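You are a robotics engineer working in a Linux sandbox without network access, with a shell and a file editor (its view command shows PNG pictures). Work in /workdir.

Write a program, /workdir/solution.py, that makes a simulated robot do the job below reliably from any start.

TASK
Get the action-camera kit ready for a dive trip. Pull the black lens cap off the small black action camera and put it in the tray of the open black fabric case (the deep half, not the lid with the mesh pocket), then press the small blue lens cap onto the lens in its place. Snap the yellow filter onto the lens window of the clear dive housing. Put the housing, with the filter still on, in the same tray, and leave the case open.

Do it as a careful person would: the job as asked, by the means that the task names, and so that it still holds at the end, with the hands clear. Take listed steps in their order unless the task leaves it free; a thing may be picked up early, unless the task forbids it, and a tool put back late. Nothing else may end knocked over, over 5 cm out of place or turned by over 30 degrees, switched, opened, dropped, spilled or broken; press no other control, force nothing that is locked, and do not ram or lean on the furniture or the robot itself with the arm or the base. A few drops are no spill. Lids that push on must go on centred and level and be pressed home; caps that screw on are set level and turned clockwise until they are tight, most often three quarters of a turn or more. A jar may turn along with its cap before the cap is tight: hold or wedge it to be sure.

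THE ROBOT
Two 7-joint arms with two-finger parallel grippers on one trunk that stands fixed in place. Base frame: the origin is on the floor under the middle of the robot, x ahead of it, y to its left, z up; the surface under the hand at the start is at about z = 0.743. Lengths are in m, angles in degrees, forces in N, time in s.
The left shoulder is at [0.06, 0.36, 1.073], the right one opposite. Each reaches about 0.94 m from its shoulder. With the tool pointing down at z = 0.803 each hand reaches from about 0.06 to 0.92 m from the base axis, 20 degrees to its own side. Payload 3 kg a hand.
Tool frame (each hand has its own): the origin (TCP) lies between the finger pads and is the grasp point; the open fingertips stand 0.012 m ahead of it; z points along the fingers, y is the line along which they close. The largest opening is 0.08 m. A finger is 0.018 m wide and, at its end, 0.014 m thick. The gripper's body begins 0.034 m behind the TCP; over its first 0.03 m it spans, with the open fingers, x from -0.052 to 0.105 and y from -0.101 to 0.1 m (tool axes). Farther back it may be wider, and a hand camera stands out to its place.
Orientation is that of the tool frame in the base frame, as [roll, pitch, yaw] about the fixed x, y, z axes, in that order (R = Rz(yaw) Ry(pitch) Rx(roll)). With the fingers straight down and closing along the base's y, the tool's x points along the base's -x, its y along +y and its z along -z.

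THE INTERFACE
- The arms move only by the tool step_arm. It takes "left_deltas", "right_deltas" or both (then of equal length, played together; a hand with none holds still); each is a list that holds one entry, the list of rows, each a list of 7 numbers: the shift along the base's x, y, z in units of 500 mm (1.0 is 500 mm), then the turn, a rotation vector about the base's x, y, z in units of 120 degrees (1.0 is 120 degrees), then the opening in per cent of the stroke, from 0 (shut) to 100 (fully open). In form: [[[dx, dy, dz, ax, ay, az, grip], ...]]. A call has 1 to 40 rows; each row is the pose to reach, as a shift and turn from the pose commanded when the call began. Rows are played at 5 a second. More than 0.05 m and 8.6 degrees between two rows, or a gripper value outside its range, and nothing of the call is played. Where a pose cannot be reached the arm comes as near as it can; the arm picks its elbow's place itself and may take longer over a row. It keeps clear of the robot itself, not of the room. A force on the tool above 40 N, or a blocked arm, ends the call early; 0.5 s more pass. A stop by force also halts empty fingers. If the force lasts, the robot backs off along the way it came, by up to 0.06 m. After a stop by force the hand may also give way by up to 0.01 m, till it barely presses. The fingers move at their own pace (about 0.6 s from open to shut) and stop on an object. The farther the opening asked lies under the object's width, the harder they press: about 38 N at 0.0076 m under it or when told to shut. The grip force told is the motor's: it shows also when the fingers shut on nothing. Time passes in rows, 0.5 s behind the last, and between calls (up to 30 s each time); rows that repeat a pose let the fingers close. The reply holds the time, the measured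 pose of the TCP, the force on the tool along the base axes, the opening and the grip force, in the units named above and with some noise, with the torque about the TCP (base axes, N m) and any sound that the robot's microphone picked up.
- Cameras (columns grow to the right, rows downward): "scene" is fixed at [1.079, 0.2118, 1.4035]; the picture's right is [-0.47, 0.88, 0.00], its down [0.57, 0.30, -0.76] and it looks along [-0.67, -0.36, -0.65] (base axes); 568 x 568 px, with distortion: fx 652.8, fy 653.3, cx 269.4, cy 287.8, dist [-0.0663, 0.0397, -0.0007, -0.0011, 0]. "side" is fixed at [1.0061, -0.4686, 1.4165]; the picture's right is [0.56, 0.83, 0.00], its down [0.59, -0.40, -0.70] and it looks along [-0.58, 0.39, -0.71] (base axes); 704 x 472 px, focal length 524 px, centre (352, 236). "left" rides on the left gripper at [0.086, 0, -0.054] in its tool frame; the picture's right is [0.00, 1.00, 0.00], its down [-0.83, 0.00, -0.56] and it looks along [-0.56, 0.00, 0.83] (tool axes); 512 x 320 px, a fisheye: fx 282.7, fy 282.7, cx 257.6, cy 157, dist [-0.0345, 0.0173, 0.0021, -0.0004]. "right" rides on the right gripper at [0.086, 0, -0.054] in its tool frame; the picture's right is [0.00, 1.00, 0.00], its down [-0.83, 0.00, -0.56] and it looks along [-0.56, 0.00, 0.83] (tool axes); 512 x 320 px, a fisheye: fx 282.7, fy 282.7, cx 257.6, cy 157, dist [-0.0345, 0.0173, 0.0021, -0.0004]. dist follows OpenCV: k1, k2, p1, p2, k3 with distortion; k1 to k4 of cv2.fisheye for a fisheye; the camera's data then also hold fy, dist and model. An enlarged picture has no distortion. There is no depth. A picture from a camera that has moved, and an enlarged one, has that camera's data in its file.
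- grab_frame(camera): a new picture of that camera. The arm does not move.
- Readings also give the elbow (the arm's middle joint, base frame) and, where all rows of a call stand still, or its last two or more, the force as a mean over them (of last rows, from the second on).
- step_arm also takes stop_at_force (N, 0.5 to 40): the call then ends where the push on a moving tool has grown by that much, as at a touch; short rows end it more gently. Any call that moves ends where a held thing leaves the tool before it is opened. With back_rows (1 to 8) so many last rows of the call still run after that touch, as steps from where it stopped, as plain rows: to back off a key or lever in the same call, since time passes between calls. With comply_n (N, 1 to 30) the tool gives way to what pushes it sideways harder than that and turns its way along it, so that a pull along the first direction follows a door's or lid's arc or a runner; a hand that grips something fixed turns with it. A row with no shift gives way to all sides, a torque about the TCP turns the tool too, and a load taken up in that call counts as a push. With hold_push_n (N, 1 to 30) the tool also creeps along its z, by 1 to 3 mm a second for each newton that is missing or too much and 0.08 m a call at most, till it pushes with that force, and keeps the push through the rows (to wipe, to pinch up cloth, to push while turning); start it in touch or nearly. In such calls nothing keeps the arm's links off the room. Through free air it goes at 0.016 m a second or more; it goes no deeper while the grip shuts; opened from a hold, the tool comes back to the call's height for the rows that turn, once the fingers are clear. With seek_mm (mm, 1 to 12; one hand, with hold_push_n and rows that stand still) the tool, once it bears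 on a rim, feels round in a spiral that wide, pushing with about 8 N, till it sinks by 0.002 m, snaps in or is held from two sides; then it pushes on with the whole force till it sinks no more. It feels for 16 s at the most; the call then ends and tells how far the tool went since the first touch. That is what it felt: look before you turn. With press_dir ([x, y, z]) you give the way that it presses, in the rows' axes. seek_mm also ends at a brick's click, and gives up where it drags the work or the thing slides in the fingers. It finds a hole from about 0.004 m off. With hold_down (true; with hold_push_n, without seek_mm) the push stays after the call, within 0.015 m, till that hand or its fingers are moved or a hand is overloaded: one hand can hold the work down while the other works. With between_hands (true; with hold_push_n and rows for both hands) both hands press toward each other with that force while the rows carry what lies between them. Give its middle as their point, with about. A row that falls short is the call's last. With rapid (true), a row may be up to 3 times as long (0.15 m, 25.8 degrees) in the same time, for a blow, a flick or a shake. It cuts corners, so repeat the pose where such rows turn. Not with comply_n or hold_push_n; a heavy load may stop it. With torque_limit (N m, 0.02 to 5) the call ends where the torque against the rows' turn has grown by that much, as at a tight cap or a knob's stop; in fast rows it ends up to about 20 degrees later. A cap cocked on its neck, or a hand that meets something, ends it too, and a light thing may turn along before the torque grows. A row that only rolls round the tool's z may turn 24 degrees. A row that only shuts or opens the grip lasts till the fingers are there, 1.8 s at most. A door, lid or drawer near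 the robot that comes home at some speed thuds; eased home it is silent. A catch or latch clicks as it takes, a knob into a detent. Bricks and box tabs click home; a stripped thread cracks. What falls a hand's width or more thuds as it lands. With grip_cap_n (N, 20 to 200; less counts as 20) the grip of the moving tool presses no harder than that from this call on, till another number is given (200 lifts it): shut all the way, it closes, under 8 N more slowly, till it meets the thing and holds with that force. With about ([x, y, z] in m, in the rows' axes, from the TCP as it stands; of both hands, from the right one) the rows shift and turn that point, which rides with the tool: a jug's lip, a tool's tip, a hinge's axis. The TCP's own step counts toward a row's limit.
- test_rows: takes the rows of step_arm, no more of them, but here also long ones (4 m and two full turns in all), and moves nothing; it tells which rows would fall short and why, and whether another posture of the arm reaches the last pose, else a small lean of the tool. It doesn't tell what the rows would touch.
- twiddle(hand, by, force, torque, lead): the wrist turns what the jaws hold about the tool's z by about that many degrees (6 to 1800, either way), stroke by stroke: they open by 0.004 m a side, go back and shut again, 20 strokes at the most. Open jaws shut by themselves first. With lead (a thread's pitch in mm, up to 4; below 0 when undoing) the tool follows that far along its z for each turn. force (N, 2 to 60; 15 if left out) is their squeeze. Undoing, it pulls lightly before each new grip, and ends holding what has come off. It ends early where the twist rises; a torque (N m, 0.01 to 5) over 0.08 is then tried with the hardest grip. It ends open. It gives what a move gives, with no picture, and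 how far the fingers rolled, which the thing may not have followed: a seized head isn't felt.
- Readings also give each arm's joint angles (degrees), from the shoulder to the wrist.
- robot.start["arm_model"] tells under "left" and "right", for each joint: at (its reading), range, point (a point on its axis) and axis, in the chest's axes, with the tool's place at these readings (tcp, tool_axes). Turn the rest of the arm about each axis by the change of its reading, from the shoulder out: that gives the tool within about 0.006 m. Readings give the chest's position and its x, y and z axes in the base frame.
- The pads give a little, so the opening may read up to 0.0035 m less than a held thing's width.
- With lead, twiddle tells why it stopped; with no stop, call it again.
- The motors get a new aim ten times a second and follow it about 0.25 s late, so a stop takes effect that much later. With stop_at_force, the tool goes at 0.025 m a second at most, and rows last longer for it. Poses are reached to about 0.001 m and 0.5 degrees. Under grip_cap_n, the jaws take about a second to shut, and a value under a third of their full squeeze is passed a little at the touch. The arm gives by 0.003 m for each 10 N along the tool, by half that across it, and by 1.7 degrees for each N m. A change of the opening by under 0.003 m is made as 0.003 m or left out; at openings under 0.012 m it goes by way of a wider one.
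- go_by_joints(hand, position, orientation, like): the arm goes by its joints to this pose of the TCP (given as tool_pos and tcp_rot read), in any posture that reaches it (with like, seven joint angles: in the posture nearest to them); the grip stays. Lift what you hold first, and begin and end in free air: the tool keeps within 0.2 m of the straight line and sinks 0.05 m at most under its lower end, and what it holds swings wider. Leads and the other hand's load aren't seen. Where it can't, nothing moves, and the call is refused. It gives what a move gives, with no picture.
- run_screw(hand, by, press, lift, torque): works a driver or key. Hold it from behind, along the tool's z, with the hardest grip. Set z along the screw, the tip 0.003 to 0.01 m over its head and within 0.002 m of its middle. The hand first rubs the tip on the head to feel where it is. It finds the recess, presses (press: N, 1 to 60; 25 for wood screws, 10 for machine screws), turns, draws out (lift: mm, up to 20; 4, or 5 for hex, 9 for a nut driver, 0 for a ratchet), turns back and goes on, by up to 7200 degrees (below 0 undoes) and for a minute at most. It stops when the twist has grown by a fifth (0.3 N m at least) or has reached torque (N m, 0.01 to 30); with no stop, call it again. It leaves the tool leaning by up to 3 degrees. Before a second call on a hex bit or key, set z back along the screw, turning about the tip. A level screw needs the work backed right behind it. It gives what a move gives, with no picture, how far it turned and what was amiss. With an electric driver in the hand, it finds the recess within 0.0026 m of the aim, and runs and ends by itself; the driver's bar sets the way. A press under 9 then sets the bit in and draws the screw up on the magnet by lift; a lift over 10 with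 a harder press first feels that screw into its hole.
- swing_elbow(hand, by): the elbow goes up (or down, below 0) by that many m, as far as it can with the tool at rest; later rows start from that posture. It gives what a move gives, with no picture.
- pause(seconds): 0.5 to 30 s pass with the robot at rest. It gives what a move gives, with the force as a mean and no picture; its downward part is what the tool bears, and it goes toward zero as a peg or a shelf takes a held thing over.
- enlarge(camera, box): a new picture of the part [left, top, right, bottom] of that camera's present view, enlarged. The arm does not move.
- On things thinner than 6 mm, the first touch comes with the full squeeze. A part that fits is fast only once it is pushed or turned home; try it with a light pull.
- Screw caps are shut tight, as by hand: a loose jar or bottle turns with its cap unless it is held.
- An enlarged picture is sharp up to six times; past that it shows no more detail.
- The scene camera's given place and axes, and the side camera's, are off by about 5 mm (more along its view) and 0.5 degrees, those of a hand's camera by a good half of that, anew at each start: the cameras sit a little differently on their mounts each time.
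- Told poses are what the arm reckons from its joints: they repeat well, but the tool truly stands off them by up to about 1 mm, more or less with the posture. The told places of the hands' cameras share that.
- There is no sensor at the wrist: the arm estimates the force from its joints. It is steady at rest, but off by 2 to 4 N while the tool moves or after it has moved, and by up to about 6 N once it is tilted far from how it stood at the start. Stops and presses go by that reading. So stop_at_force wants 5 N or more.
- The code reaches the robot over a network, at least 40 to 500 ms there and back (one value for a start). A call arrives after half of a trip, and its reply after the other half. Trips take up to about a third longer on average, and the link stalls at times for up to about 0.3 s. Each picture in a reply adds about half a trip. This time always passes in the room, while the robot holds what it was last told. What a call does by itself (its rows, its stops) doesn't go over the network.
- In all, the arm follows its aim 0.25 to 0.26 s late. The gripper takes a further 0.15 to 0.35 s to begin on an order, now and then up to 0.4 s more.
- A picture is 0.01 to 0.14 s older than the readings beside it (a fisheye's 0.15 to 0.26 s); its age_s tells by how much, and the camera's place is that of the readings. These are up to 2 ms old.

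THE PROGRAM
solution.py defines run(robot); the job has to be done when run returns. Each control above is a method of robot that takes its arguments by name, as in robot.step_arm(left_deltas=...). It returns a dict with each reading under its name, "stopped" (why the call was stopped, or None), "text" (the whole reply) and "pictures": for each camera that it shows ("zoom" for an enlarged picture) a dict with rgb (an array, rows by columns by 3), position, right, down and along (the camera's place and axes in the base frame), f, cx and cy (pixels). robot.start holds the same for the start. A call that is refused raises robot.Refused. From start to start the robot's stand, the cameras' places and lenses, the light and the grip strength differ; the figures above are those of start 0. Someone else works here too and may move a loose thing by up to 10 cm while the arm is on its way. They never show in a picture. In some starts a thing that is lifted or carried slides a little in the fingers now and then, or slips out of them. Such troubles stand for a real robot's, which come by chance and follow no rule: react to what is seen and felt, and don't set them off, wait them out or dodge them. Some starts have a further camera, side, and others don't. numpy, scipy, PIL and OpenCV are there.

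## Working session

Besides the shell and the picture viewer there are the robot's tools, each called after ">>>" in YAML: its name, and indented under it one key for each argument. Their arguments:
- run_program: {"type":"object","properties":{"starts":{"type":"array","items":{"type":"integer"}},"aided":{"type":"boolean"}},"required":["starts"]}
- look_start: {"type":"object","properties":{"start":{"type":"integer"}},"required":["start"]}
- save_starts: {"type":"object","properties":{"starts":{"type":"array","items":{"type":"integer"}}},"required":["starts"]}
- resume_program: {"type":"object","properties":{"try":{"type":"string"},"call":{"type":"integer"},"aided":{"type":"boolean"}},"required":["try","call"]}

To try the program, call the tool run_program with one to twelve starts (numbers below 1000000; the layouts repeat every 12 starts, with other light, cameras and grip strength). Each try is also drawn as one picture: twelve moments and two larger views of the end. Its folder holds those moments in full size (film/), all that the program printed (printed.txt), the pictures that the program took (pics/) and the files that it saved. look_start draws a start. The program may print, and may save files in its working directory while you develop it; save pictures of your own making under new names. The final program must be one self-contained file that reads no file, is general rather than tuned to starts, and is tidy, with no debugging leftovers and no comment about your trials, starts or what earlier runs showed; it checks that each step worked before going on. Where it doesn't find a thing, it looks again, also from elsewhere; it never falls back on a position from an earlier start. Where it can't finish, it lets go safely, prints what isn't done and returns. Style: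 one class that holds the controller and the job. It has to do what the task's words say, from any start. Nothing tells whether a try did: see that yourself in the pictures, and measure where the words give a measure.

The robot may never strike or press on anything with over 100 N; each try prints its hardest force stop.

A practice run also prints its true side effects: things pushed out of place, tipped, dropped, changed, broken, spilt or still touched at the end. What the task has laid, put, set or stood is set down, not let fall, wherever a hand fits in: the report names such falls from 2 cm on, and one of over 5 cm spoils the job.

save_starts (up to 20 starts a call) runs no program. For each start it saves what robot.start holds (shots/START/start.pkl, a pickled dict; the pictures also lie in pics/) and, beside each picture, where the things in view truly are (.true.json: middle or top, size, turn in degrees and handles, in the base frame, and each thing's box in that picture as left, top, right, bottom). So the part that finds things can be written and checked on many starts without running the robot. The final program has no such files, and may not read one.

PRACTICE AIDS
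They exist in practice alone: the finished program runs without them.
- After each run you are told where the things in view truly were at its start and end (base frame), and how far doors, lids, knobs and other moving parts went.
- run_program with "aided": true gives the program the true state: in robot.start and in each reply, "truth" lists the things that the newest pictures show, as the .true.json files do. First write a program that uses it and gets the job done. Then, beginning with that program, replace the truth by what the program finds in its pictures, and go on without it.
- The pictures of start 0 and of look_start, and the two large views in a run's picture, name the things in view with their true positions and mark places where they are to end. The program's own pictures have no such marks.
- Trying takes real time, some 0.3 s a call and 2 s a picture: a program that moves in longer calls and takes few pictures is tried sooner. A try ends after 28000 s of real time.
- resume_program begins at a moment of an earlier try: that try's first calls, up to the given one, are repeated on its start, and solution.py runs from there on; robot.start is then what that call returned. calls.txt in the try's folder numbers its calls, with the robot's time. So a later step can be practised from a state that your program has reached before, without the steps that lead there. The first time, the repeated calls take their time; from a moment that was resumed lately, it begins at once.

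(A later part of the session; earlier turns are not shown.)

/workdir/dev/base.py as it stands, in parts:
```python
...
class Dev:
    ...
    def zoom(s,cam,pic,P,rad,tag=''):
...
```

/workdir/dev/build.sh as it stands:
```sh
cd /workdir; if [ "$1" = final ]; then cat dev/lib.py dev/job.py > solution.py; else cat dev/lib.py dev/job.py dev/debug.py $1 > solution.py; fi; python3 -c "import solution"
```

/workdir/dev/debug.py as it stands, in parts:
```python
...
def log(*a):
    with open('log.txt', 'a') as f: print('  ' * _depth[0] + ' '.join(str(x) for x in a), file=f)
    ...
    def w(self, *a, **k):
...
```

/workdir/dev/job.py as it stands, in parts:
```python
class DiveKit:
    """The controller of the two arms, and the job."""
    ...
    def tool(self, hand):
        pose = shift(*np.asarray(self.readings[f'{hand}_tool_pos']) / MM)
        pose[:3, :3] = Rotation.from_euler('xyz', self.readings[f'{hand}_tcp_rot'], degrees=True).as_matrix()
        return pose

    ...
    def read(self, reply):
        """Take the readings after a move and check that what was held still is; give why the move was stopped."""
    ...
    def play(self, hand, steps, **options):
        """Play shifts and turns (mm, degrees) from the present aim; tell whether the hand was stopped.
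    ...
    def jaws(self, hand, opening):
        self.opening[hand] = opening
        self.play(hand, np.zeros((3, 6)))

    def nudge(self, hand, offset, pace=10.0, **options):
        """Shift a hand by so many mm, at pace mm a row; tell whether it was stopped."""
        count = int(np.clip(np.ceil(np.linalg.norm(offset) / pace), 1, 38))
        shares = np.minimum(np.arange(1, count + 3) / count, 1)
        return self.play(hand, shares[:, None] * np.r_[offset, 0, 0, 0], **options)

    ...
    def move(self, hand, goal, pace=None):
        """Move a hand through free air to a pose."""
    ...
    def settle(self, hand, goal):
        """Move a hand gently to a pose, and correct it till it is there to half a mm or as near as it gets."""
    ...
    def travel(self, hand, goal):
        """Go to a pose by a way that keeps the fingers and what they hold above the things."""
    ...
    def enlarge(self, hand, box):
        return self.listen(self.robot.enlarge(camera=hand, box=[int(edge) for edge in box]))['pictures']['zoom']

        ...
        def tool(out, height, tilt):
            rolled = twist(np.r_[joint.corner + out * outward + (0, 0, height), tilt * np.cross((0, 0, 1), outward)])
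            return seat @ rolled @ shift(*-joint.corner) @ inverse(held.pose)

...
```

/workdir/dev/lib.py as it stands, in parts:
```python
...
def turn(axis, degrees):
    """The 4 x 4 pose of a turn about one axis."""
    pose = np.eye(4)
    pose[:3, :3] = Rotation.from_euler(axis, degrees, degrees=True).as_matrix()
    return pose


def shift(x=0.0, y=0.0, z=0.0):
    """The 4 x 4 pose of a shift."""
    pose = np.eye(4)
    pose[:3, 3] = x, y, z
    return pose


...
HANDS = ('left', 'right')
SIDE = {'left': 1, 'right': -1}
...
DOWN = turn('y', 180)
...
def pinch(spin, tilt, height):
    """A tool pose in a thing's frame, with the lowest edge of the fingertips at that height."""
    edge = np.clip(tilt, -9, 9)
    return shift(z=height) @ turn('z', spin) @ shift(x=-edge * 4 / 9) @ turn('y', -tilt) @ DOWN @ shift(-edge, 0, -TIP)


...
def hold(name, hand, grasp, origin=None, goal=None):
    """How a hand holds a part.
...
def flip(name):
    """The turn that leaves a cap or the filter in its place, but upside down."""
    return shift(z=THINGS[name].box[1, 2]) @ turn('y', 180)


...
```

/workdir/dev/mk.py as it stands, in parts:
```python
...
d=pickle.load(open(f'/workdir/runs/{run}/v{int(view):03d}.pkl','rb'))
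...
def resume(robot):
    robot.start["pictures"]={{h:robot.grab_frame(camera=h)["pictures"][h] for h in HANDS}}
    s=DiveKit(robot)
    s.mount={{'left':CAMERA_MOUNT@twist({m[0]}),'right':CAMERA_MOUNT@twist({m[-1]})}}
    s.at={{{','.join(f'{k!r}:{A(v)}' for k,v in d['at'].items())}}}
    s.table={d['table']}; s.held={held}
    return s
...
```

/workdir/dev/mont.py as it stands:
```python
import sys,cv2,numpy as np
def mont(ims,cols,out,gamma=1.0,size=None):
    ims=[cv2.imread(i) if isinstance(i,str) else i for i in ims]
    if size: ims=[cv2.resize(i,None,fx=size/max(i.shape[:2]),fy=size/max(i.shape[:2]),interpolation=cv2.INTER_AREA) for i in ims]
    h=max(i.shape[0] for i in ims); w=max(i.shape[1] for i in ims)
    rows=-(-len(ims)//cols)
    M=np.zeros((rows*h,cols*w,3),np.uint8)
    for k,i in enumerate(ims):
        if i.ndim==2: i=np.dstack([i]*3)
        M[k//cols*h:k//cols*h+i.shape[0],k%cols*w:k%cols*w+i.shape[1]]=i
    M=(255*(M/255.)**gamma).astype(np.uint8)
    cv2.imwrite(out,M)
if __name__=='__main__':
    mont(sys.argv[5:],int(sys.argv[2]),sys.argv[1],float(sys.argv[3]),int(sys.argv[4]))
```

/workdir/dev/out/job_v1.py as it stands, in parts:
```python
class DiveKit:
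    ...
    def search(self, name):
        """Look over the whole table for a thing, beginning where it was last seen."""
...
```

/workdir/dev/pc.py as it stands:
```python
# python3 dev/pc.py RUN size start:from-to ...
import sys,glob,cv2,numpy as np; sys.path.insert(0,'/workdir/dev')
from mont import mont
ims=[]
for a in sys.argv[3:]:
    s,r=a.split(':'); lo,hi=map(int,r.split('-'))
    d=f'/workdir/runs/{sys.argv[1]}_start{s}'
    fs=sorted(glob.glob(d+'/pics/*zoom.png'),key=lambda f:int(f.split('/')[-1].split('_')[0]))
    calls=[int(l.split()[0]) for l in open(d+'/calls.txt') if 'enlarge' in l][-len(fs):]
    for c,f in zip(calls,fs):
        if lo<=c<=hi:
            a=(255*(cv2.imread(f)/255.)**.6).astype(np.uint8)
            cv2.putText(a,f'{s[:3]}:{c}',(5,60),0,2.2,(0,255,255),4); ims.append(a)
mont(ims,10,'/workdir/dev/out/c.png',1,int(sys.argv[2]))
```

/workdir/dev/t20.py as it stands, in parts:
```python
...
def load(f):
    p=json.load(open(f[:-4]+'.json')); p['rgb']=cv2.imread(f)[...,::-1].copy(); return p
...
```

```bash
cd /workdir && python3 - <<'E'
import glob,re,numpy as np
out={}
for f in sorted(glob.glob('runs/0[23]*/log.txt')):
    L=open(f).read().split('\n')
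    name=None
    for i,l in enumerate(L):
        m=re.search(r'> take ns\(name=(\w+ ?\w*)',l)
        if m: name=m.group(1)
        m=re.search(r'\[0\. 0\. 0\. 0\. 0\. 0\.\].* w([\d.]+)/(\d+) g ([\d.]+)',l)
        if m and name and int(m.group(2))<32:
            out.setdefault((name,int(m.group(2))),[]).append((float(m.group(1)),float(m.group(3)))); name=None
for k,v in out.items():
    v=np.array(v); print(k,len(v),'w',np.percentile(v[:,0],[0,50,100]),'g',np.sort(v[:,1]).round().astype(int).tolist() if k[0]!='filter' else '')
E
cat > dev/x1.py <<'E'


def kit(robot, s):
    robot.start['pictures'] = pickle.load(open(f'/workdir/shots/{s}/start.pkl', 'rb'))['pictures']
    k = DiveKit(robot)
    k0 = DiveKit(SimpleNamespace(start=pickle.load(open(f'/workdir/shots/{s}/start.pkl', 'rb'))))
    k.told_mount = k0.told_mount; k.mount = dict(k0.told_mount)
    return k

def run(robot):
    k = kit(robot, 854326); h = 'right'
    pic = lambda: k.enlarge(h, [130, 160, 380, 320])
    pic()
    k.jaws(h, 39.4); pic()
    k.jaws(h, 60); pic()
    k.nudge(h, (0, 0, -4), 1); pic()
    k.nudge(h, (0, 0, 30)); pic()
    for ax in (1, 0, 2):
        k.play(h, [np.eye(6)[ax] * 60 * (i % 2) for i in range(1, 9)], rapid=True); pic()
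E
cat dev/x2.py | head -20; cat dev/mk.py
```

```text
('black cap', 27) 25 w [25.5 27.5 32.1] g [1, 2, 2, 2, 2, 2, 2, 2, 2, 2, 2, 2, 2, 2, 3, 3, 3, 3, 3, 3, 3, 3, 4, 4, 25]
('blue cap', 30) 63 w [27.2 30.2 35. ] g [1, 2, 2, 2, 2, 2, 2, 2, 2, 2, 2, 2, 2, 2, 2, 2, 2, 2, 2, 2, 2, 2, 2, 2, 2, 2, 2, 2, 2, 2, 2, 2, 2, 2, 2, 2, 3, 3, 3, 3, 3, 3, 3, 3, 3, 3, 3, 3, 3, 3, 3, 3, 4, 4, 4, 4, 4, 13, 18, 19, 19, 32, 32]
('filter', 0) 87 w [48.8 57.6 57.8] g 
('black cap', 30) 27 w [28.5 30.2 30.7] g [0, 1, 1, 1, 2, 2, 2, 2, 2, 2, 2, 2, 2, 2, 2, 2, 3, 3, 3, 3, 3, 3, 3, 3, 3, 4, 4]
('blue cap', 27) 5 w [26.3 27.7 27.8] g [2, 3, 3, 3, 3]
def run(robot):
    robot.start["pictures"]={h:robot.grab_frame(camera=h)["pictures"][h] for h in HANDS}
    s=DiveKit(robot); s.opening={'left':45,'right':80}
    s.mount={'left':CAMERA_MOUNT@twist([1.65,-1.54,-4,.05,0,.12]),'right':CAMERA_MOUNT@twist([2.84,1.39,-.93,-.04,-.4,-.31])}
    cap=shift(614.84,-220.12,770.35)@turn('z',-4.74)@turn('y',-4.4)@SEATS['camera']; up=cap[:3,2]
    def see():
        v=s.photograph('left',apply(s.tool('left'),(0,0,10)),32)
        s.pose=inverse(v.tool)@_fit(THINGS['black cap'],[v],v.tool@s.pose,(1,3,3,6,2,2))
        log('   inhand',untwist(pinch(-90,18,0)@s.pose),agreement(THINGS['black cap'],[v],v.tool@s.pose))
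    s.pose=inverse(pinch(-90,18,0))
    s.nudge('left',-3*up)
    s.play('right', np.zeros((5, 6)), hold_push_n=26, hold_down=True, press_dir=(-up).tolist())
    see()
    s.jaws('left',0); see()
    for _ in range(16):
        s.nudge('left', 2 * up, 1)
        if 'pop' in s.heard: break
    see()
    s.nudge('left', cap[:3, :3] @ (0, 1, 7)); s.nudge('left', cap[:3, :3] @ (0, 25, 10)); see()
    for i in range(3):
# mk.py run view body.py : builds solution.py with a resume() that restores the state at that view
import sys,re,pickle,glob,os,numpy as np
sys.path.insert(0,'/workdir/dev')
from types import SimpleNamespace
run,view,body=sys.argv[1:4]
d=pickle.load(open(f'/workdir/runs/{run}/v{int(view):03d}.pkl','rb'))
m=[[float(x) for x in l.split('[')[1].split(']')[0].split()] for l in open(f'/workdir/runs/{run}/log.txt') if l.strip().startswith('mount')]
A=lambda T:f'np.array({np.round(T,6).tolist()})'
held='None' if d['held'] is None else 'SimpleNamespace('+','.join(f'{k}={A(v) if isinstance(v,np.ndarray) else repr(v)}' for k,v in vars(d['held']).items())+')'
open('/workdir/dev/out/x.py','w').write(f'''
def resume(robot):
    robot.start["pictures"]={{h:robot.grab_frame(camera=h)["pictures"][h] for h in HANDS}}
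    s=DiveKit(robot)
    s.mount={{'left':CAMERA_MOUNT@twist({m[0]}),'right':CAMERA_MOUNT@twist({m[-1]})}}
    s.at={{{','.join(f'{k!r}:{A(v)}' for k,v in d['at'].items())}}}
    s.table={d['table']}; s.held={held}
    return s
'''+open(body).read())
os.system('sh /workdir/dev/build.sh dev/out/x.py')
```

```bash
cd /workdir && grep -H -E "\[0\. 0\. 0\. 0\. 0\. 0\.\].* w(2[0-9]|3[0-2])\.[0-9]/(30|27) g ([6-9]|[1-3][0-9])\." runs/0[23]*/log.txt | cut -c1-200 | head; sh dev/build.sh dev/x1.py
```

```text
runs/022_start8/log.txt:  #24 t116 r [0. 0. 0. 0. 0. 0.] -> (450.30 -18.70 978.70 | h-89.97 t44.60,45.40) F [0.0, -2.6, 1.6] w31.1/27 g 16.9 
runs/024_start8/log.txt:  #25 t119 r [0. 0. 0. 0. 0. 0.] -> (479.50 -18.60 967.70 | h-89.62 t44.70,45.30) F [-0.9, -3.6, 1.9] w30.5/27 g 16.1 
runs/026_start12/log.txt:      #190 t350 l [0. 0. 0. 0. 0. 0.] -> (479.90 17.90 969.20 | h86.55 t43.10,-46.83) F [2.0, -1.0, -1.0] w29.8/27 g 11.2  stops so far: 1, the hardest at 40 N
runs/026_start13/log.txt:      #107 t205 r [0. 0. 0. 0. 0. 0.] -> (509.70 -91.40 756.50 | h-2.01 t0.50,1.00) F [-0.1, 0.3, 0.5] w32.9/30 g 13.1 
runs/026_start13/log.txt:      #140 t277 l [0. 0. 0. 0. 0. 0.] -> (479.00 17.30 962.50 | h89.86 t45.60,-44.40) F [1.5, -0.6, -0.2] w23.7/27 g 18.0 stopped in row 3 (left hand): the held thing left the
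runs/028_start14/log.txt:      #231 t424 l [0. 0. 0. 0. 0. 0.] -> (599.80 17.20 936.40 | h90.34 t46.00,-44.00) F [2.8, -1.4, 2.6] w31.4/27 g 18.8 
runs/032_start27/log.txt:      #137 t268 l [0. 0. 0. 0. 0. 0.] -> (599.80 18.10 923.00 | h90.04 t45.90,-44.10) F [-1.8, 2.5, -0.5] w32.2/30 g 10.3 
runs/032_start27/log.txt:      #201 t402 l [0. 0. 0. 0. 0. 0.] -> (604.90 19.20 927.20 | h67.13 t44.70,-43.02) F [-2.2, 1.6, 1.4] w32.6/30 g 12.6 
runs/032_start32/log.txt:    #108 t220 r [0. 0. 0. 0. 0. 0.] -> (658.30 -53.50 782.80 | h81.30 t-0.10,-0.40) F [-0.2, 1.3, 0.7] w32.1/27 g 25.3 
```

>>> resume_program:
  try: "035_start854326"
  call: 108

```text
start 854326: the program crashed; ended at 204 s after 0 calls; force stops 0; side effects: spare cap is still touched; picture: runs/038_start854326/film.png
truly, at the start (base frame, m): action camera middle [0.639, -0.112, 0.747], turned -86.0 degrees; clear dive housing middle [0.584, 0.081, 0.753], turned -83.0 degrees; black storage case tray top [0.756, -0.013, 0.735], turned -73.0 degrees; yellow dive filter middle [0.565, 0.22, 0.735], turned -83.0 degrees; blue storage case zip middle [0.702, 0.375, 0.756], slid to 0.104 (shut 0.104, open 0.0); housing latch middle [0.587, 0.124, 0.743], turned to -0.0 degrees (shut 0.0, open 80.0); blue storage case lid middle [0.765, 0.43, 0.789], turned to -0.0 degrees (shut 0.0, open 180.0); housing record button middle [0.621, 0.103, 0.746], slid to -0.0 (shut 0.0, open 0.003); housing thumb screw middle [0.552, 0.092, 0.746], turned to 0.0 degrees (shut 0.0, open 180.0); housing back door middle [0.592, 0.082, 0.732], turned to -0.0 degrees (shut 0.0, open 150.0); housing buckle middle [0.545, 0.066, 0.746], turned to 0.0 degrees (shut 0.0, open -50.0); blue storage case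 middle [0.764, 0.43, 0.748], turned -87.0 degrees; clear cloth sleeve middle [0.772, 0.158, 0.731]; grey lens cloth middle [0.772, 0.153, 0.731], its own corners [[0.714, 0.216, 0.731], [0.724, 0.082, 0.734], [0.83, 0.09, 0.732], [0.82, 0.224, 0.731]], 100% lying open; camera power button middle [0.65, -0.133, 0.758], slid to -0.0 (shut 0.0, open 0.001); black lens cap middle [0.63, -0.098, 0.761], turned -86.0 degrees
truly, at the end (base frame, m): action camera middle [0.639, -0.113, 0.747], turned -86.0 degrees; clear dive housing middle [0.584, 0.081, 0.753], turned -83.0 degrees; black storage case tray top [0.756, -0.013, 0.735], turned -73.0 degrees; blue lens cap middle [0.514, -0.026, 0.737], turned -81.0 degrees; housing buckle middle [0.545, 0.066, 0.746], turned to 0.0 degrees (shut 0.0, open -50.0); housing thumb screw middle [0.552, 0.092, 0.746], turned to 0.0 degrees (shut 0.0, open 180.0); housing back door middle [0.592, 0.082, 0.732], turned to -0.0 degrees (shut 0.0, open 150.0); camera record button middle [0.616, -0.132, 0.743], slid to -0.0 (shut 0.0, open 0.001); housing latch middle [0.587, 0.124, 0.743], turned to -0.0 degrees (shut 0.0, open 80.0); housing record button middle [0.621, 0.103, 0.746], slid to -0.0 (shut 0.0, open 0.003); camera power button middle [0.65, -0.133, 0.758], slid to -0.0 (shut 0.0, open 0.001); black storage case zip middle [0.681, 0.018, 0.757], slid to 0.0 (shut 0.104, open 0.0); camera battery door middle [0.641, -0.147, 0.744], turned to 0.2 degrees (shut 0.0, open 90.0); tilting camera mount middle [0.671, -0.11, 0.746], turned -86.0 degrees; mount buckle middle [0.686, -0.111, 0.748], turned to 0.1 degrees (shut 0.0, open 50.0); mount thumb screw middle [0.676, -0.133, 0.747], turned to 0.0 degrees (shut 0.0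, open 180.0)
truly, parts that move: blue storage case zip slides from 104 (shut) to 0 (open) mm: 104 at the start, 104 to 104 on the way, 104 at the end; housing latch turns from 0 (shut) to 80 (open) degrees: -0 at the start, -0 to -0 on the way, -0 at the end; blue storage case lid turns from 0 (shut) to 180 (open) degrees: -0 at the start, -0 to -0 on the way, -0 at the end; housing record button slides from 0 (shut) to 3 (open) mm: -0 at the start, -0 to -0 on the way, -0 at the end; housing thumb screw turns from 0 (shut) to 180 (open) degrees: 0 at the start, 0 to 0 on the way, 0 at the end; housing back door turns from 0 (shut) to 150 (open) degrees: -0 at the start, -0 to -0 on the way, -0 at the end; housing buckle turns from 0 (shut) to -50 (open) degrees: 0 at the start, 0 to 0 on the way, 0 at the end; camera power button slides from 0 (shut) to 1 (open) mm: -0 at the start, -0 to -0 on the way, -0 at the end
Traceback (most recent call last):
  File "solution.py", line 1468, in run
    k = kit(robot, 854326); h = 'right'
  File "solution.py", line 1461, in kit
    robot.start['pictures'] = pickle.load(open(f'/workdir/shots/{s}/start.pkl', 'rb'))['pictures']
                                          ~~~~^^^^^^^^^^^^^^^^^^^^^^^^^^^^^^^^^^^^^^^
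FileNotFoundError: [Errno 2] No such file or directory: '/workdir/shots/854326/start.pkl'
```

```bash
cd /workdir && cat > dev/lp.py <<'E'
# montage of all zoom pics of the latest run: python3 dev/lp.py cols size [from [to]]
import sys,glob,cv2,numpy as np; sys.path.insert(0,'/workdir/dev')
from mont import mont
d=sorted(glob.glob('/workdir/runs/*'))[-1]; print(d)
fs=sorted(glob.glob(d+'/pics/*zoom.png'),key=lambda f:int(f.split('/')[-1].split('_')[0]))
a=[int(x) for x in sys.argv[3:]]+[None,None]
mont(fs[a[0]:a[1]],int(sys.argv[1]),'/workdir/dev/out/c.png',.6,int(sys.argv[2]))
E
python3 dev/lp.py 4 360; cut -c1-170 $(ls -d runs/* | tail -1)/log.txt
```

```text
/workdir/runs/038_start854326Traceback (most recent call last):
  File "/workdir/dev/lp.py", line 7, in <module>
    mont(fs[a[0]:a[1]],int(sys.argv[1]),'/workdir/dev/out/c.png',.6,int(sys.argv[2]))
    ~~~~^^^^^^^^^^^^^^^^^^^^^^^^^^^^^^^^^^^^^^^^^^^^^^^^^^^^^^^^^^^^^^^^^^^^^^^^^^^^^
  File "/workdir/dev/mont.py", line 5, in mont
    h=max(i.shape[0] for i in ims); w=max(i.shape[1] for i in ims)
ValueError: max() iterable argument is empty
cut: runs/038_start854326/log.txt: No such file or directory
```

View /workdir/dev/out/c.png

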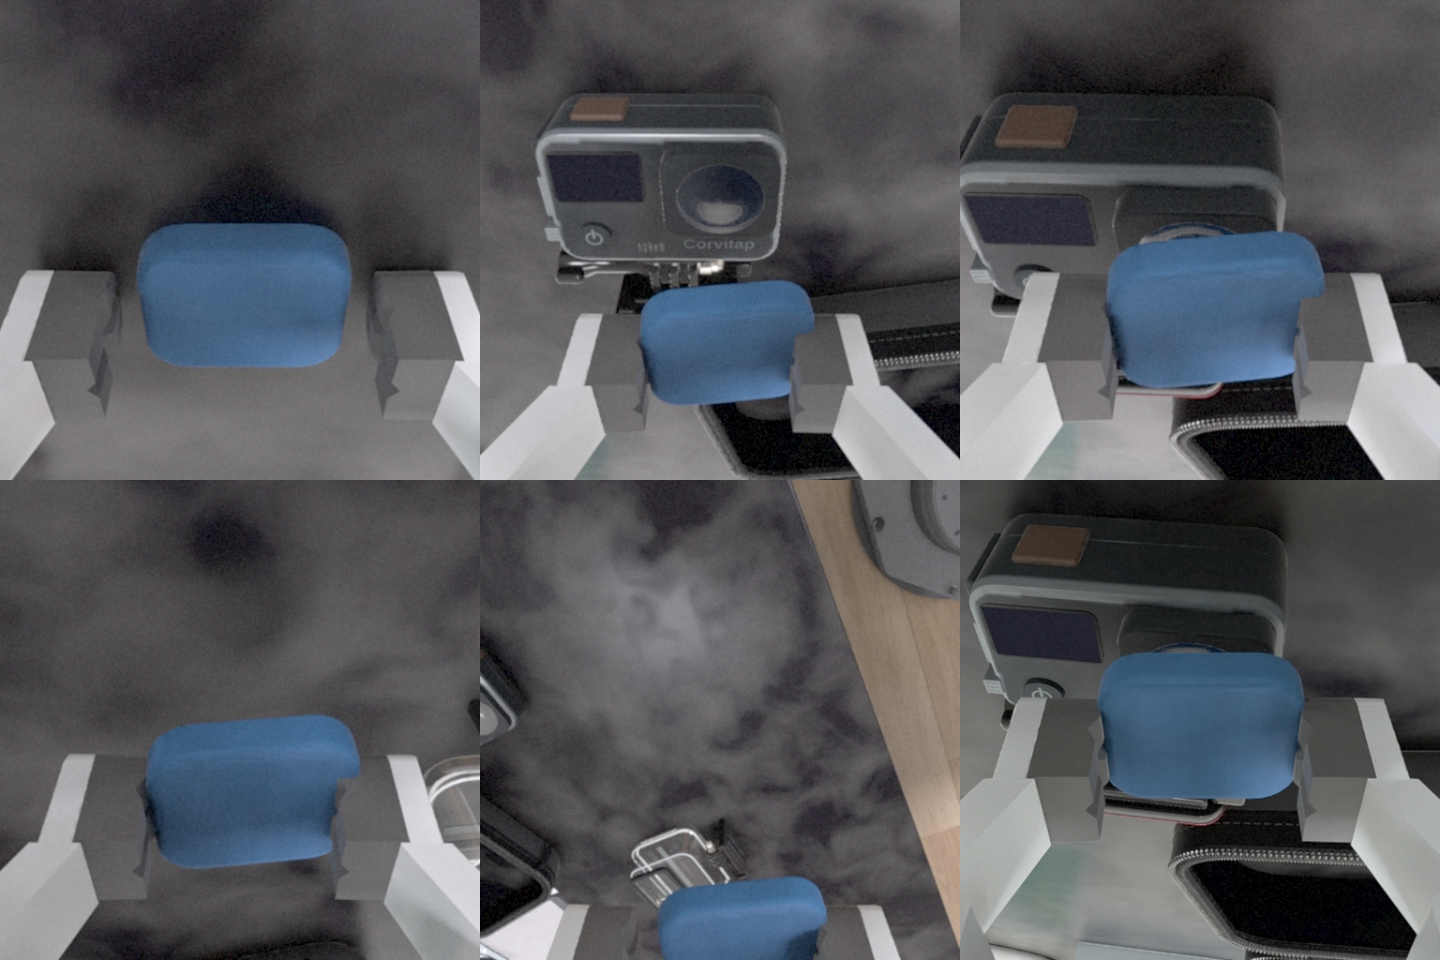

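```bash
cd /workdir && grep -n "confirm blue cap" runs/036_start854326/log.txt | head -2 | cut -c1-100; cat > dev/x1.py <<'E'
def run(robot):
    k = resume(robot); h = 'right'
    pic = lambda: k.enlarge(h, [130, 160, 380, 320])
    pic()
    k.jaws(h, 39.4); pic()
    k.jaws(h, 60); pic()
    k.nudge(h, (0, 0, -4), 1); pic()
    k.nudge(h, (0, 0, 30)); pic()
    for ax in (1, 0, 2):
        k.play(h, [np.eye(6)[ax] * 40 * (i % 2) for i in range(1, 9)], rapid=True); pic()
E
python3 dev/mk.py 036_start854326 24 dev/x1.py
```

```text
201:      confirm blue cap 23 True (514.69 -27.82 730.82 | h6.85 t0.39,-0.05) d [ 0.  -0.1  0.1  0. 
205:      confirm blue cap 24 True (514.35 -27.64 730.49 | h6.89 t0.41,-0.04) d [-0.3  0.2 -0.3  0. 
```

>>> resume_program:
  try: "035_start854326"
  call: 108

```text
start 854326: the program ran to its end; ended at 221 s after 17 calls; force stops 0; side effects: spare cap is still touched; picture: runs/039_start854326/film.png
truly, at the start (base frame, m): action camera middle [0.639, -0.112, 0.747], turned -86.0 degrees; clear dive housing middle [0.584, 0.081, 0.753], turned -83.0 degrees; black storage case tray top [0.756, -0.013, 0.735], turned -73.0 degrees; yellow dive filter middle [0.565, 0.22, 0.735], turned -83.0 degrees; blue storage case zip middle [0.702, 0.375, 0.756], slid to 0.104 (shut 0.104, open 0.0); housing latch middle [0.587, 0.124, 0.743], turned to -0.0 degrees (shut 0.0, open 80.0); blue storage case lid middle [0.765, 0.43, 0.789], turned to -0.0 degrees (shut 0.0, open 180.0); housing record button middle [0.621, 0.103, 0.746], slid to -0.0 (shut 0.0, open 0.003); housing thumb screw middle [0.552, 0.092, 0.746], turned to 0.0 degrees (shut 0.0, open 180.0); housing back door middle [0.592, 0.082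, 0.732], turned to -0.0 degrees (shut 0.0, open 150.0); housing buckle middle [0.545, 0.066, 0.746], turned to 0.0 degrees (shut 0.0, open -50.0); blue storage case middle [0.764, 0.43, 0.748], turned -87.0 degrees; clear cloth sleeve middle [0.772, 0.158, 0.731]; grey lens cloth middle [0.772, 0.153, 0.731], its own corners [[0.714, 0.216, 0.731], [0.724, 0.082, 0.734], [0.83, 0.09, 0.732], [0.82, 0.224, 0.731]], 100% lying open; camera power button middle [0.65, -0.133, 0.758], slid to -0.0 (shut 0.0, open 0.001); black lens cap middle [0.63, -0.098, 0.761], turned -86.0 degrees
truly, at the end (base frame, m): action camera middle [0.639, -0.113, 0.747], turned -86.0 degrees; clear dive housing middle [0.584, 0.081, 0.753], turned -83.0 degrees; black storage case tray top [0.756, -0.013, 0.735], turned -73.0 degrees; blue lens cap middle [0.514, -0.013, 0.762], turned -77.0 degrees; housing buckle middle [0.545, 0.066, 0.746], turned to 0.0 degrees (shut 0.0, open -50.0); housing thumb screw middle [0.552, 0.092, 0.746], turned to 0.0 degrees (shut 0.0, open 180.0); housing back door middle [0.592, 0.082, 0.732], turned to -0.0 degrees (shut 0.0, open 150.0); camera record button middle [0.616, -0.132, 0.743], slid to -0.0 (shut 0.0, open 0.001); housing latch middle [0.587, 0.124, 0.743], turned to -0.0 degrees (shut 0.0, open 80.0); housing record button middle [0.621, 0.103, 0.746], slid to -0.0 (shut 0.0, open 0.003); camera power button middle [0.65, -0.133, 0.758], slid to -0.0 (shut 0.0, open 0.001); black storage case zip middle [0.681, 0.018, 0.757], slid to 0.0 (shut 0.104, open 0.0); camera battery door middle [0.641, -0.147, 0.744], turned to 0.2 degrees (shut 0.0, open 90.0); tilting camera mount middle [0.671, -0.11, 0.746], turned -86.0 degrees; mount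 buckle middle [0.686, -0.111, 0.748], turned to 0.1 degrees (shut 0.0, open 50.0); mount thumb screw middle [0.676, -0.133, 0.747], turned to 0.0 degrees (shut 0.0, open 180.0)
truly, parts that move: blue storage case zip slides from 104 (shut) to 0 (open) mm: 104 at the start, 104 to 104 on the way, 104 at the end; housing latch turns from 0 (shut) to 80 (open) degrees: -0 at the start, -0 to -0 on the way, -0 at the end; blue storage case lid turns from 0 (shut) to 180 (open) degrees: -0 at the start, -0 to -0 on the way, -0 at the end; housing record button slides from 0 (shut) to 3 (open) mm: -0 at the start, -0 to -0 on the way, -0 at the end; housing thumb screw turns from 0 (shut) to 180 (open) degrees: 0 at the start, 0 to 0 on the way, 0 at the end; housing back door turns from 0 (shut) to 150 (open) degrees: -0 at the start, -0 to -0 on the way, -0 at the end; housing buckle turns from 0 (shut) to -50 (open) degrees: 0 at the start, 0 to 0 on the way, 0 at the end; camera power button slides from 0 (shut) to 1 (open) mm: -0 at the start, -0 to -0 on the way, -0 at the end
```

```bash
cd /workdir && python3 dev/lp.py 4 340; cut -c1-150 $(ls -d runs/* | tail -1)/log.txt
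```

```text
/workdir/runs/039_start854326
#2 t207 r [0. 0. 0. 0. 0. 0.] -> (514.50 -27.80 743.90 | h6.90 t-0.50,0.10) F [0.6, 0.7, 3.2] w39.3/39 g 0.0 
#4 t209 r [0. 0. 0. 0. 0. 0.] -> (514.50 -27.80 743.90 | h6.90 t-0.50,0.10) F [0.5, 0.8, 2.9] w60.4/60 g 0.0 
#6 t211 r [ 0.  0. -4.  0.  0.  0.] -> (514.70 -27.60 742.40 | h7.00 t-0.40,0.20) F [-0.7, 0.8, 7.7] w60.5/60 g 1.4 
#8 t213 r [ 0.  0. 30.  0.  0.  0.] -> (514.60 -27.40 769.90 | h7.00 t-0.50,0.10) F [-0.7, 0.6, 1.3] w60.4/60 g 0.0 
#10 t215 r [0. 0. 0. 0. 0. 0.] rapid -> (514.20 -27.90 769.50 | h7.00 t-0.50,0.20) F [0.2, 3.4, 3.4] w60.4/60 g 0.0 
#12 t218 r [0. 0. 0. 0. 0. 0.] rapid -> (515.00 -28.50 770.20 | h6.90 t-0.60,-0.00) F [0.7, -0.6, 1.9] w60.4/60 g 0.0 
#14 t220 r [0. 0. 0. 0. 0. 0.] rapid -> (514.80 -27.60 769.60 | h7.00 t-0.50,0.10) F [0.7, -0.2, 2.2] w60.4/60 g 0.0 
```

View /workdir/dev/out/c.png

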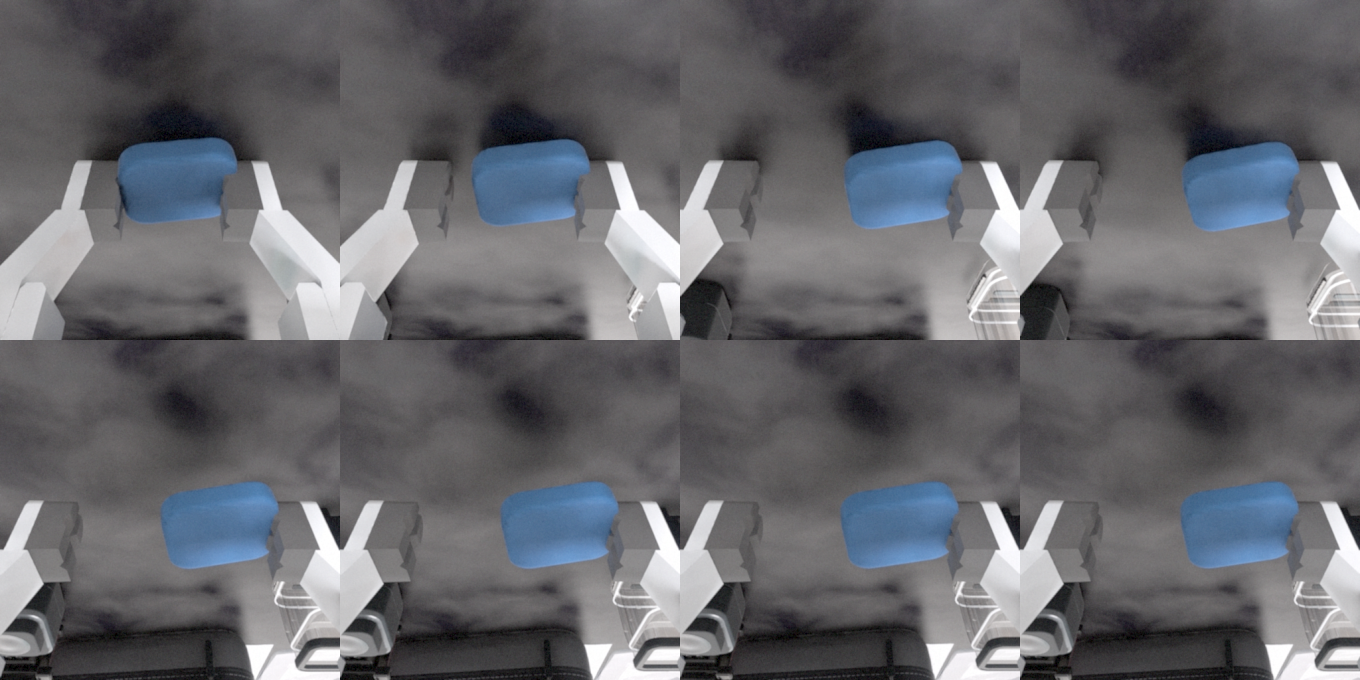

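```bash
cd /workdir
cat > dev/x1.py <<'E'
def run(robot):
    k = resume(robot); h = 'right'
    pic = lambda: k.enlarge(h, [130, 160, 380, 320])
    k.jaws(h, 39.4); k.nudge(h, (0, 0, 30)); pic()
    k.held = None
    held = hold('blue cap', h, flip('blue cap') @ pinch(0, 0, 1))
    held = hold('blue cap', h, pinch(0, 0, 1))
    giver, taker = h, 'left'
    inward = np.array([0, SIDE[giver], 0])
    facing = {hand: turn('x', -90 * SIDE[hand]) @ turn('z', -45 * SIDE[hand] * way) @ DOWN for hand, way in ((giver, 1), (taker, -1))}
    meeting = shift(600, 0, k.table + 190)
    rest = {hand: meeting @ shift(y=300 * SIDE[hand]) @ DOWN for hand in HANDS}
    k.opening[taker] = 80
    for hand in (taker, giver):
        k.travel(hand, rest[hand]); k.move(hand, meeting @ shift(y=150 * SIDE[hand]) @ facing[hand])
    k.move(giver, meeting @ facing[giver]); k.jaws(h, 33); pic()
    car = k.tool(h) @ held.pose
    grasp = max((flip('blue cap') @ pinch(spin, 0, -3) for spin in (0, 90, 180, 270)), key=lambda g: (car @ g)[:3, 0] @ facing[taker][:3, 0])
    k.move(taker, shift(*-30 * inward) @ car @ grasp); k.settle(taker, car @ grasp)
    k.jaws(taker, 27); pic()
    k.jaws(giver, 40); pic()
    for _ in range(4):
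        k.nudge(giver, (0, -4, 0), 1); pic()
E
python3 dev/mk.py 036_start854326 24 dev/x1.py
```

```text
(no output)
```

>>> resume_program:
  try: "035_start854326"
  call: 108

```text
start 854326: the program ran to its end; ended at 253 s after 34 calls; force stops 0; side effects: spare cap tipped; spare cap is still touched; picture: runs/040_start854326/film.png
truly, at the start (base frame, m): action camera middle [0.639, -0.112, 0.747], turned -86.0 degrees; clear dive housing middle [0.584, 0.081, 0.753], turned -83.0 degrees; black storage case tray top [0.756, -0.013, 0.735], turned -73.0 degrees; yellow dive filter middle [0.565, 0.22, 0.735], turned -83.0 degrees; blue storage case zip middle [0.702, 0.375, 0.756], slid to 0.104 (shut 0.104, open 0.0); housing latch middle [0.587, 0.124, 0.743], turned to -0.0 degrees (shut 0.0, open 80.0); blue storage case lid middle [0.765, 0.43, 0.789], turned to -0.0 degrees (shut 0.0, open 180.0); housing record button middle [0.621, 0.103, 0.746], slid to -0.0 (shut 0.0, open 0.003); housing thumb screw middle [0.552, 0.092, 0.746], turned to 0.0 degrees (shut 0.0, open 180.0); housing back door middle [0.592, 0.082, 0.732], turned to -0.0 degrees (shut 0.0, open 150.0); housing buckle middle [0.545, 0.066, 0.746], turned to 0.0 degrees (shut 0.0, open -50.0); blue storage case middle [0.764, 0.43, 0.748], turned -87.0 degrees; clear cloth sleeve middle [0.772, 0.158, 0.731]; grey lens cloth middle [0.772, 0.153, 0.731], its own corners [[0.714, 0.216, 0.731], [0.724, 0.082, 0.734], [0.83, 0.09, 0.732], [0.82, 0.224, 0.731]], 100% lying open; camera power button middle [0.65, -0.133, 0.758], slid to -0.0 (shut 0.0, open 0.001); black lens cap middle [0.63, -0.098, 0.761], turned -86.0 degrees
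truly, at the end (base frame, m): action camera middle [0.639, -0.113, 0.747], turned -86.0 degrees; clear dive housing middle [0.584, 0.081, 0.753], turned -83.0 degrees; black storage case tray top [0.756, -0.013, 0.735], turned -73.0 degrees; blue lens cap middle [0.6, 0.007, 0.92], turned 2.0 degrees; black storage case zip middle [0.681, 0.018, 0.757], slid to 0.0 (shut 0.104, open 0.0); housing buckle middle [0.545, 0.066, 0.746], turned to 0.0 degrees (shut 0.0, open -50.0); housing record button middle [0.621, 0.103, 0.746], slid to -0.0 (shut 0.0, open 0.003); housing thumb screw middle [0.552, 0.092, 0.746], turned to 0.0 degrees (shut 0.0, open 180.0); housing back door middle [0.592, 0.082, 0.732], turned to -0.0 degrees (shut 0.0, open 150.0); camera power button middle [0.65, -0.133, 0.758], slid to -0.0 (shut 0.0, open 0.001); housing latch middle [0.587, 0.124, 0.743], turned to -0.0 degrees (shut 0.0, open 80.0); tilting camera mount middle [0.671, -0.11, 0.746], turned -86.0 degrees; camera record button middle [0.616, -0.132, 0.743], slid to -0.0 (shut 0.0, open 0.001); mount buckle middle [0.686, -0.111, 0.748], turned to 0.1 degrees (shut 0.0, open 50.0); fitted adhesive base middle [0.693, -0.109, 0.748], turned -89.0 degrees; mount thumb screw middle [0.676, -0.133, 0.747], turned to 0.0 degrees (shut 0.0, open 180.0)
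truly, parts that move: blue storage case zip slides from 104 (shut) to 0 (open) mm: 104 at the start, 104 to 104 on the way, 104 at the end; housing latch turns from 0 (shut) to 80 (open) degrees: -0 at the start, -0 to -0 on the way, -0 at the end; blue storage case lid turns from 0 (shut) to 180 (open) degrees: -0 at the start, -0 to -0 on the way, -0 at the end; housing record button slides from 0 (shut) to 3 (open) mm: -0 at the start, -0 to -0 on the way, -0 at the end; housing thumb screw turns from 0 (shut) to 180 (open) degrees: 0 at the start, 0 to 0 on the way, 0 at the end; housing back door turns from 0 (shut) to 150 (open) degrees: -0 at the start, -0 to -0 on the way, -0 at the end; housing buckle turns from 0 (shut) to -50 (open) degrees: 0 at the start, 0 to 0 on the way, 0 at the end; camera power button slides from 0 (shut) to 1 (open) mm: -0 at the start, -0 to -0 on the way, -0 at the end
```

```bash
cd /workdir && python3 dev/lp.py 4 300; cut -c1-150 $(ls -d runs/* | tail -1)/log.txt | tail -7
```

```text
/workdir/runs/040_start854326
  #16 t238 l [ 0.2 -0.7  0.   0.  -0.   0. ] -> (600.70 15.60 919.10 | h90.07 t44.90,-45.10) F [-3.8, -1.0, 1.2] w80.1/80 g 0.0 
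#17 t242 l [0. 0. 0. 0. 0. 0.] -> (600.80 15.70 919.40 | h90.11 t44.70,-45.30) F [-3.6, -1.7, 0.5] w28.6/27 g 11.2 
#19 t244 r [0. 0. 0. 0. 0. 0.] -> (600.60 0.80 919.00 | h89.53 t-44.70,45.30) F [3.8, -0.4, 2.2] w40.1/40 g 0.0 
#21 t246 r [ 0. -4.  0.  0.  0.  0.] -> (600.50 -3.20 919.40 | h89.53 t-44.70,45.30) F [2.9, 0.3, 3.4] w40.1/40 g 0.0 
#23 t249 r [ 0. -4.  0.  0.  0.  0.] -> (600.60 -7.30 919.40 | h89.53 t-44.70,45.30) F [3.4, 1.2, 3.2] w40.1/40 g 0.0 
#25 t251 r [ 0. -4.  0.  0.  0.  0.] -> (600.10 -11.20 919.20 | h89.53 t-44.70,45.30) F [4.2, 1.4, 2.9] w40.1/40 g 0.0 
#27 t253 r [ 0. -4.  0.  0.  0.  0.] -> (600.20 -15.50 919.50 | h89.53 t-44.70,45.30) F [4.2, 2.0, 3.1] w40.1/40 g 0.2 
```

View /workdir/dev/out/c.png

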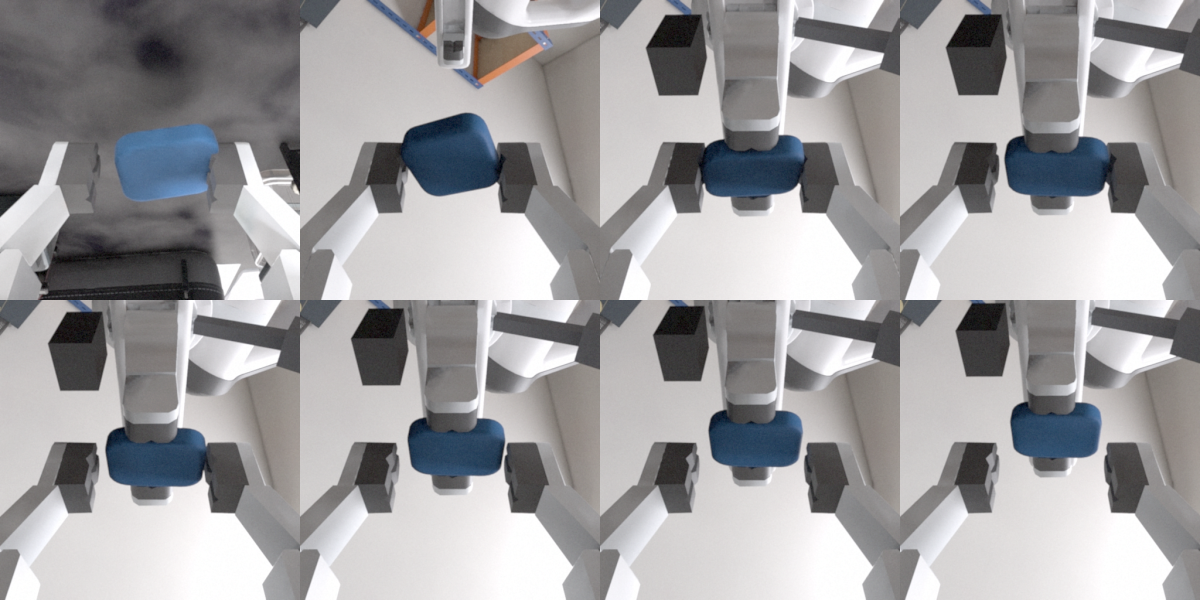

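```bash
cd /workdir; cat > dev/x1.py <<'E'
def run(robot):
    k = resume(robot); h = 'right'
    pic = lambda: k.enlarge(h, [130, 160, 380, 320])
    for w in (33, 33, 30, 30, 26, 22, 18, 0):
        k.jaws(h, 45); pic(); k.jaws(h, w)
    k.jaws(h, 45); pic()
    k.nudge(h, (0, 0, 30)); pic()
E
python3 dev/mk.py 036_start854326 24 dev/x1.py
```

```text
(no output)
```

>>> resume_program:
  try: "035_start854326"
  call: 108

```text
start 854326: the program ran to its end; ended at 238 s after 30 calls; force stops 0; side effects: spare cap is still touched; picture: runs/041_start854326/film.png
truly, at the start (base frame, m): action camera middle [0.639, -0.112, 0.747], turned -86.0 degrees; clear dive housing middle [0.584, 0.081, 0.753], turned -83.0 degrees; black storage case tray top [0.756, -0.013, 0.735], turned -73.0 degrees; yellow dive filter middle [0.565, 0.22, 0.735], turned -83.0 degrees; blue storage case zip middle [0.702, 0.375, 0.756], slid to 0.104 (shut 0.104, open 0.0); housing latch middle [0.587, 0.124, 0.743], turned to -0.0 degrees (shut 0.0, open 80.0); blue storage case lid middle [0.765, 0.43, 0.789], turned to -0.0 degrees (shut 0.0, open 180.0); housing record button middle [0.621, 0.103, 0.746], slid to -0.0 (shut 0.0, open 0.003); housing thumb screw middle [0.552, 0.092, 0.746], turned to 0.0 degrees (shut 0.0, open 180.0); housing back door middle [0.592, 0.082, 0.732], turned to -0.0 degrees (shut 0.0, open 150.0); housing buckle middle [0.545, 0.066, 0.746], turned to 0.0 degrees (shut 0.0, open -50.0); blue storage case middle [0.764, 0.43, 0.748], turned -87.0 degrees; clear cloth sleeve middle [0.772, 0.158, 0.731]; grey lens cloth middle [0.772, 0.153, 0.731], its own corners [[0.714, 0.216, 0.731], [0.724, 0.082, 0.734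], [0.83, 0.09, 0.732], [0.82, 0.224, 0.731]], 100% lying open; camera power button middle [0.65, -0.133, 0.758], slid to -0.0 (shut 0.0, open 0.001); black lens cap middle [0.63, -0.098, 0.761], turned -86.0 degrees
truly, at the end (base frame, m): action camera middle [0.639, -0.113, 0.747], turned -86.0 degrees; clear dive housing middle [0.584, 0.081, 0.753], turned -83.0 degrees; black storage case tray top [0.756, -0.013, 0.735], turned -73.0 degrees; blue lens cap middle [0.515, -0.02, 0.766], turned -78.0 degrees; housing buckle middle [0.545, 0.066, 0.746], turned to 0.0 degrees (shut 0.0, open -50.0); housing thumb screw middle [0.552, 0.092, 0.746], turned to 0.0 degrees (shut 0.0, open 180.0); housing back door middle [0.592, 0.082, 0.732], turned to -0.0 degrees (shut 0.0, open 150.0); camera record button middle [0.616, -0.132, 0.743], slid to -0.0 (shut 0.0, open 0.001); housing latch middle [0.587, 0.124, 0.743], turned to -0.0 degrees (shut 0.0, open 80.0); housing record button middle [0.621, 0.103, 0.746], slid to -0.0 (shut 0.0, open 0.003); camera power button middle [0.65, -0.133, 0.758], slid to -0.0 (shut 0.0, open 0.001); black storage case zip middle [0.681, 0.018, 0.757], slid to 0.0 (shut 0.104, open 0.0); camera battery door middle [0.641, -0.147, 0.744], turned to 0.2 degrees (shut 0.0, open 90.0); tilting camera mount middle [0.671, -0.11, 0.746], turned -86.0 degrees; battery door slide lock middle [0.651, -0.146, 0.756], slid to -0.0 (shut 0.0, open 0.005); mount buckle middle [0.686, -0.111, 0.748], turned to 0.1 degrees (shut 0.0, open 50.0)
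truly, parts that move: blue storage case zip slides from 104 (shut) to 0 (open) mm: 104 at the start, 104 to 104 on the way, 104 at the end; housing latch turns from 0 (shut) to 80 (open) degrees: -0 at the start, -0 to -0 on the way, -0 at the end; blue storage case lid turns from 0 (shut) to 180 (open) degrees: -0 at the start, -0 to -0 on the way, -0 at the end; housing record button slides from 0 (shut) to 3 (open) mm: -0 at the start, -0 to -0 on the way, -0 at the end; housing thumb screw turns from 0 (shut) to 180 (open) degrees: 0 at the start, 0 to 0 on the way, 0 at the end; housing back door turns from 0 (shut) to 150 (open) degrees: -0 at the start, -0 to -0 on the way, -0 at the end; housing buckle turns from 0 (shut) to -50 (open) degrees: 0 at the start, 0 to 0 on the way, 0 at the end; camera power button slides from 0 (shut) to 1 (open) mm: -0 at the start, -0 to -0 on the way, -0 at the end
```

```bash
cd /workdir && python3 dev/lp.py 5 250; cut -c1-150 $(ls -d runs/* | tail -1)/log.txt | sed 's/.* w/w/' | tr '\n' ';'
```

```text
/workdir/runs/041_start854326
w45.2/45 g 0.0 ;w33.3/33 g 0.0 ;w45.2/45 g 0.1 ;w33.3/33 g 0.4 ;w45.4/45 g 0.1 ;w33.2/30 g 20.1 ;w45.2/45 g 0.1 ;w33.2/30 g 19.8 ;w45.2/45 g 0.0 ;w33.0/26 g 40.0 ;w45.1/45 g 0.0 ;w33.0/22 g 39.9 ;w45.1/45 g 0.1 ;w33.2/18 g 40.0 ;w45.1/45 g 0.2 ;w33.2/0 g 41.1 ;w45.1/45 g 0.1 ;w45.1/45 g 0.1 ;
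```

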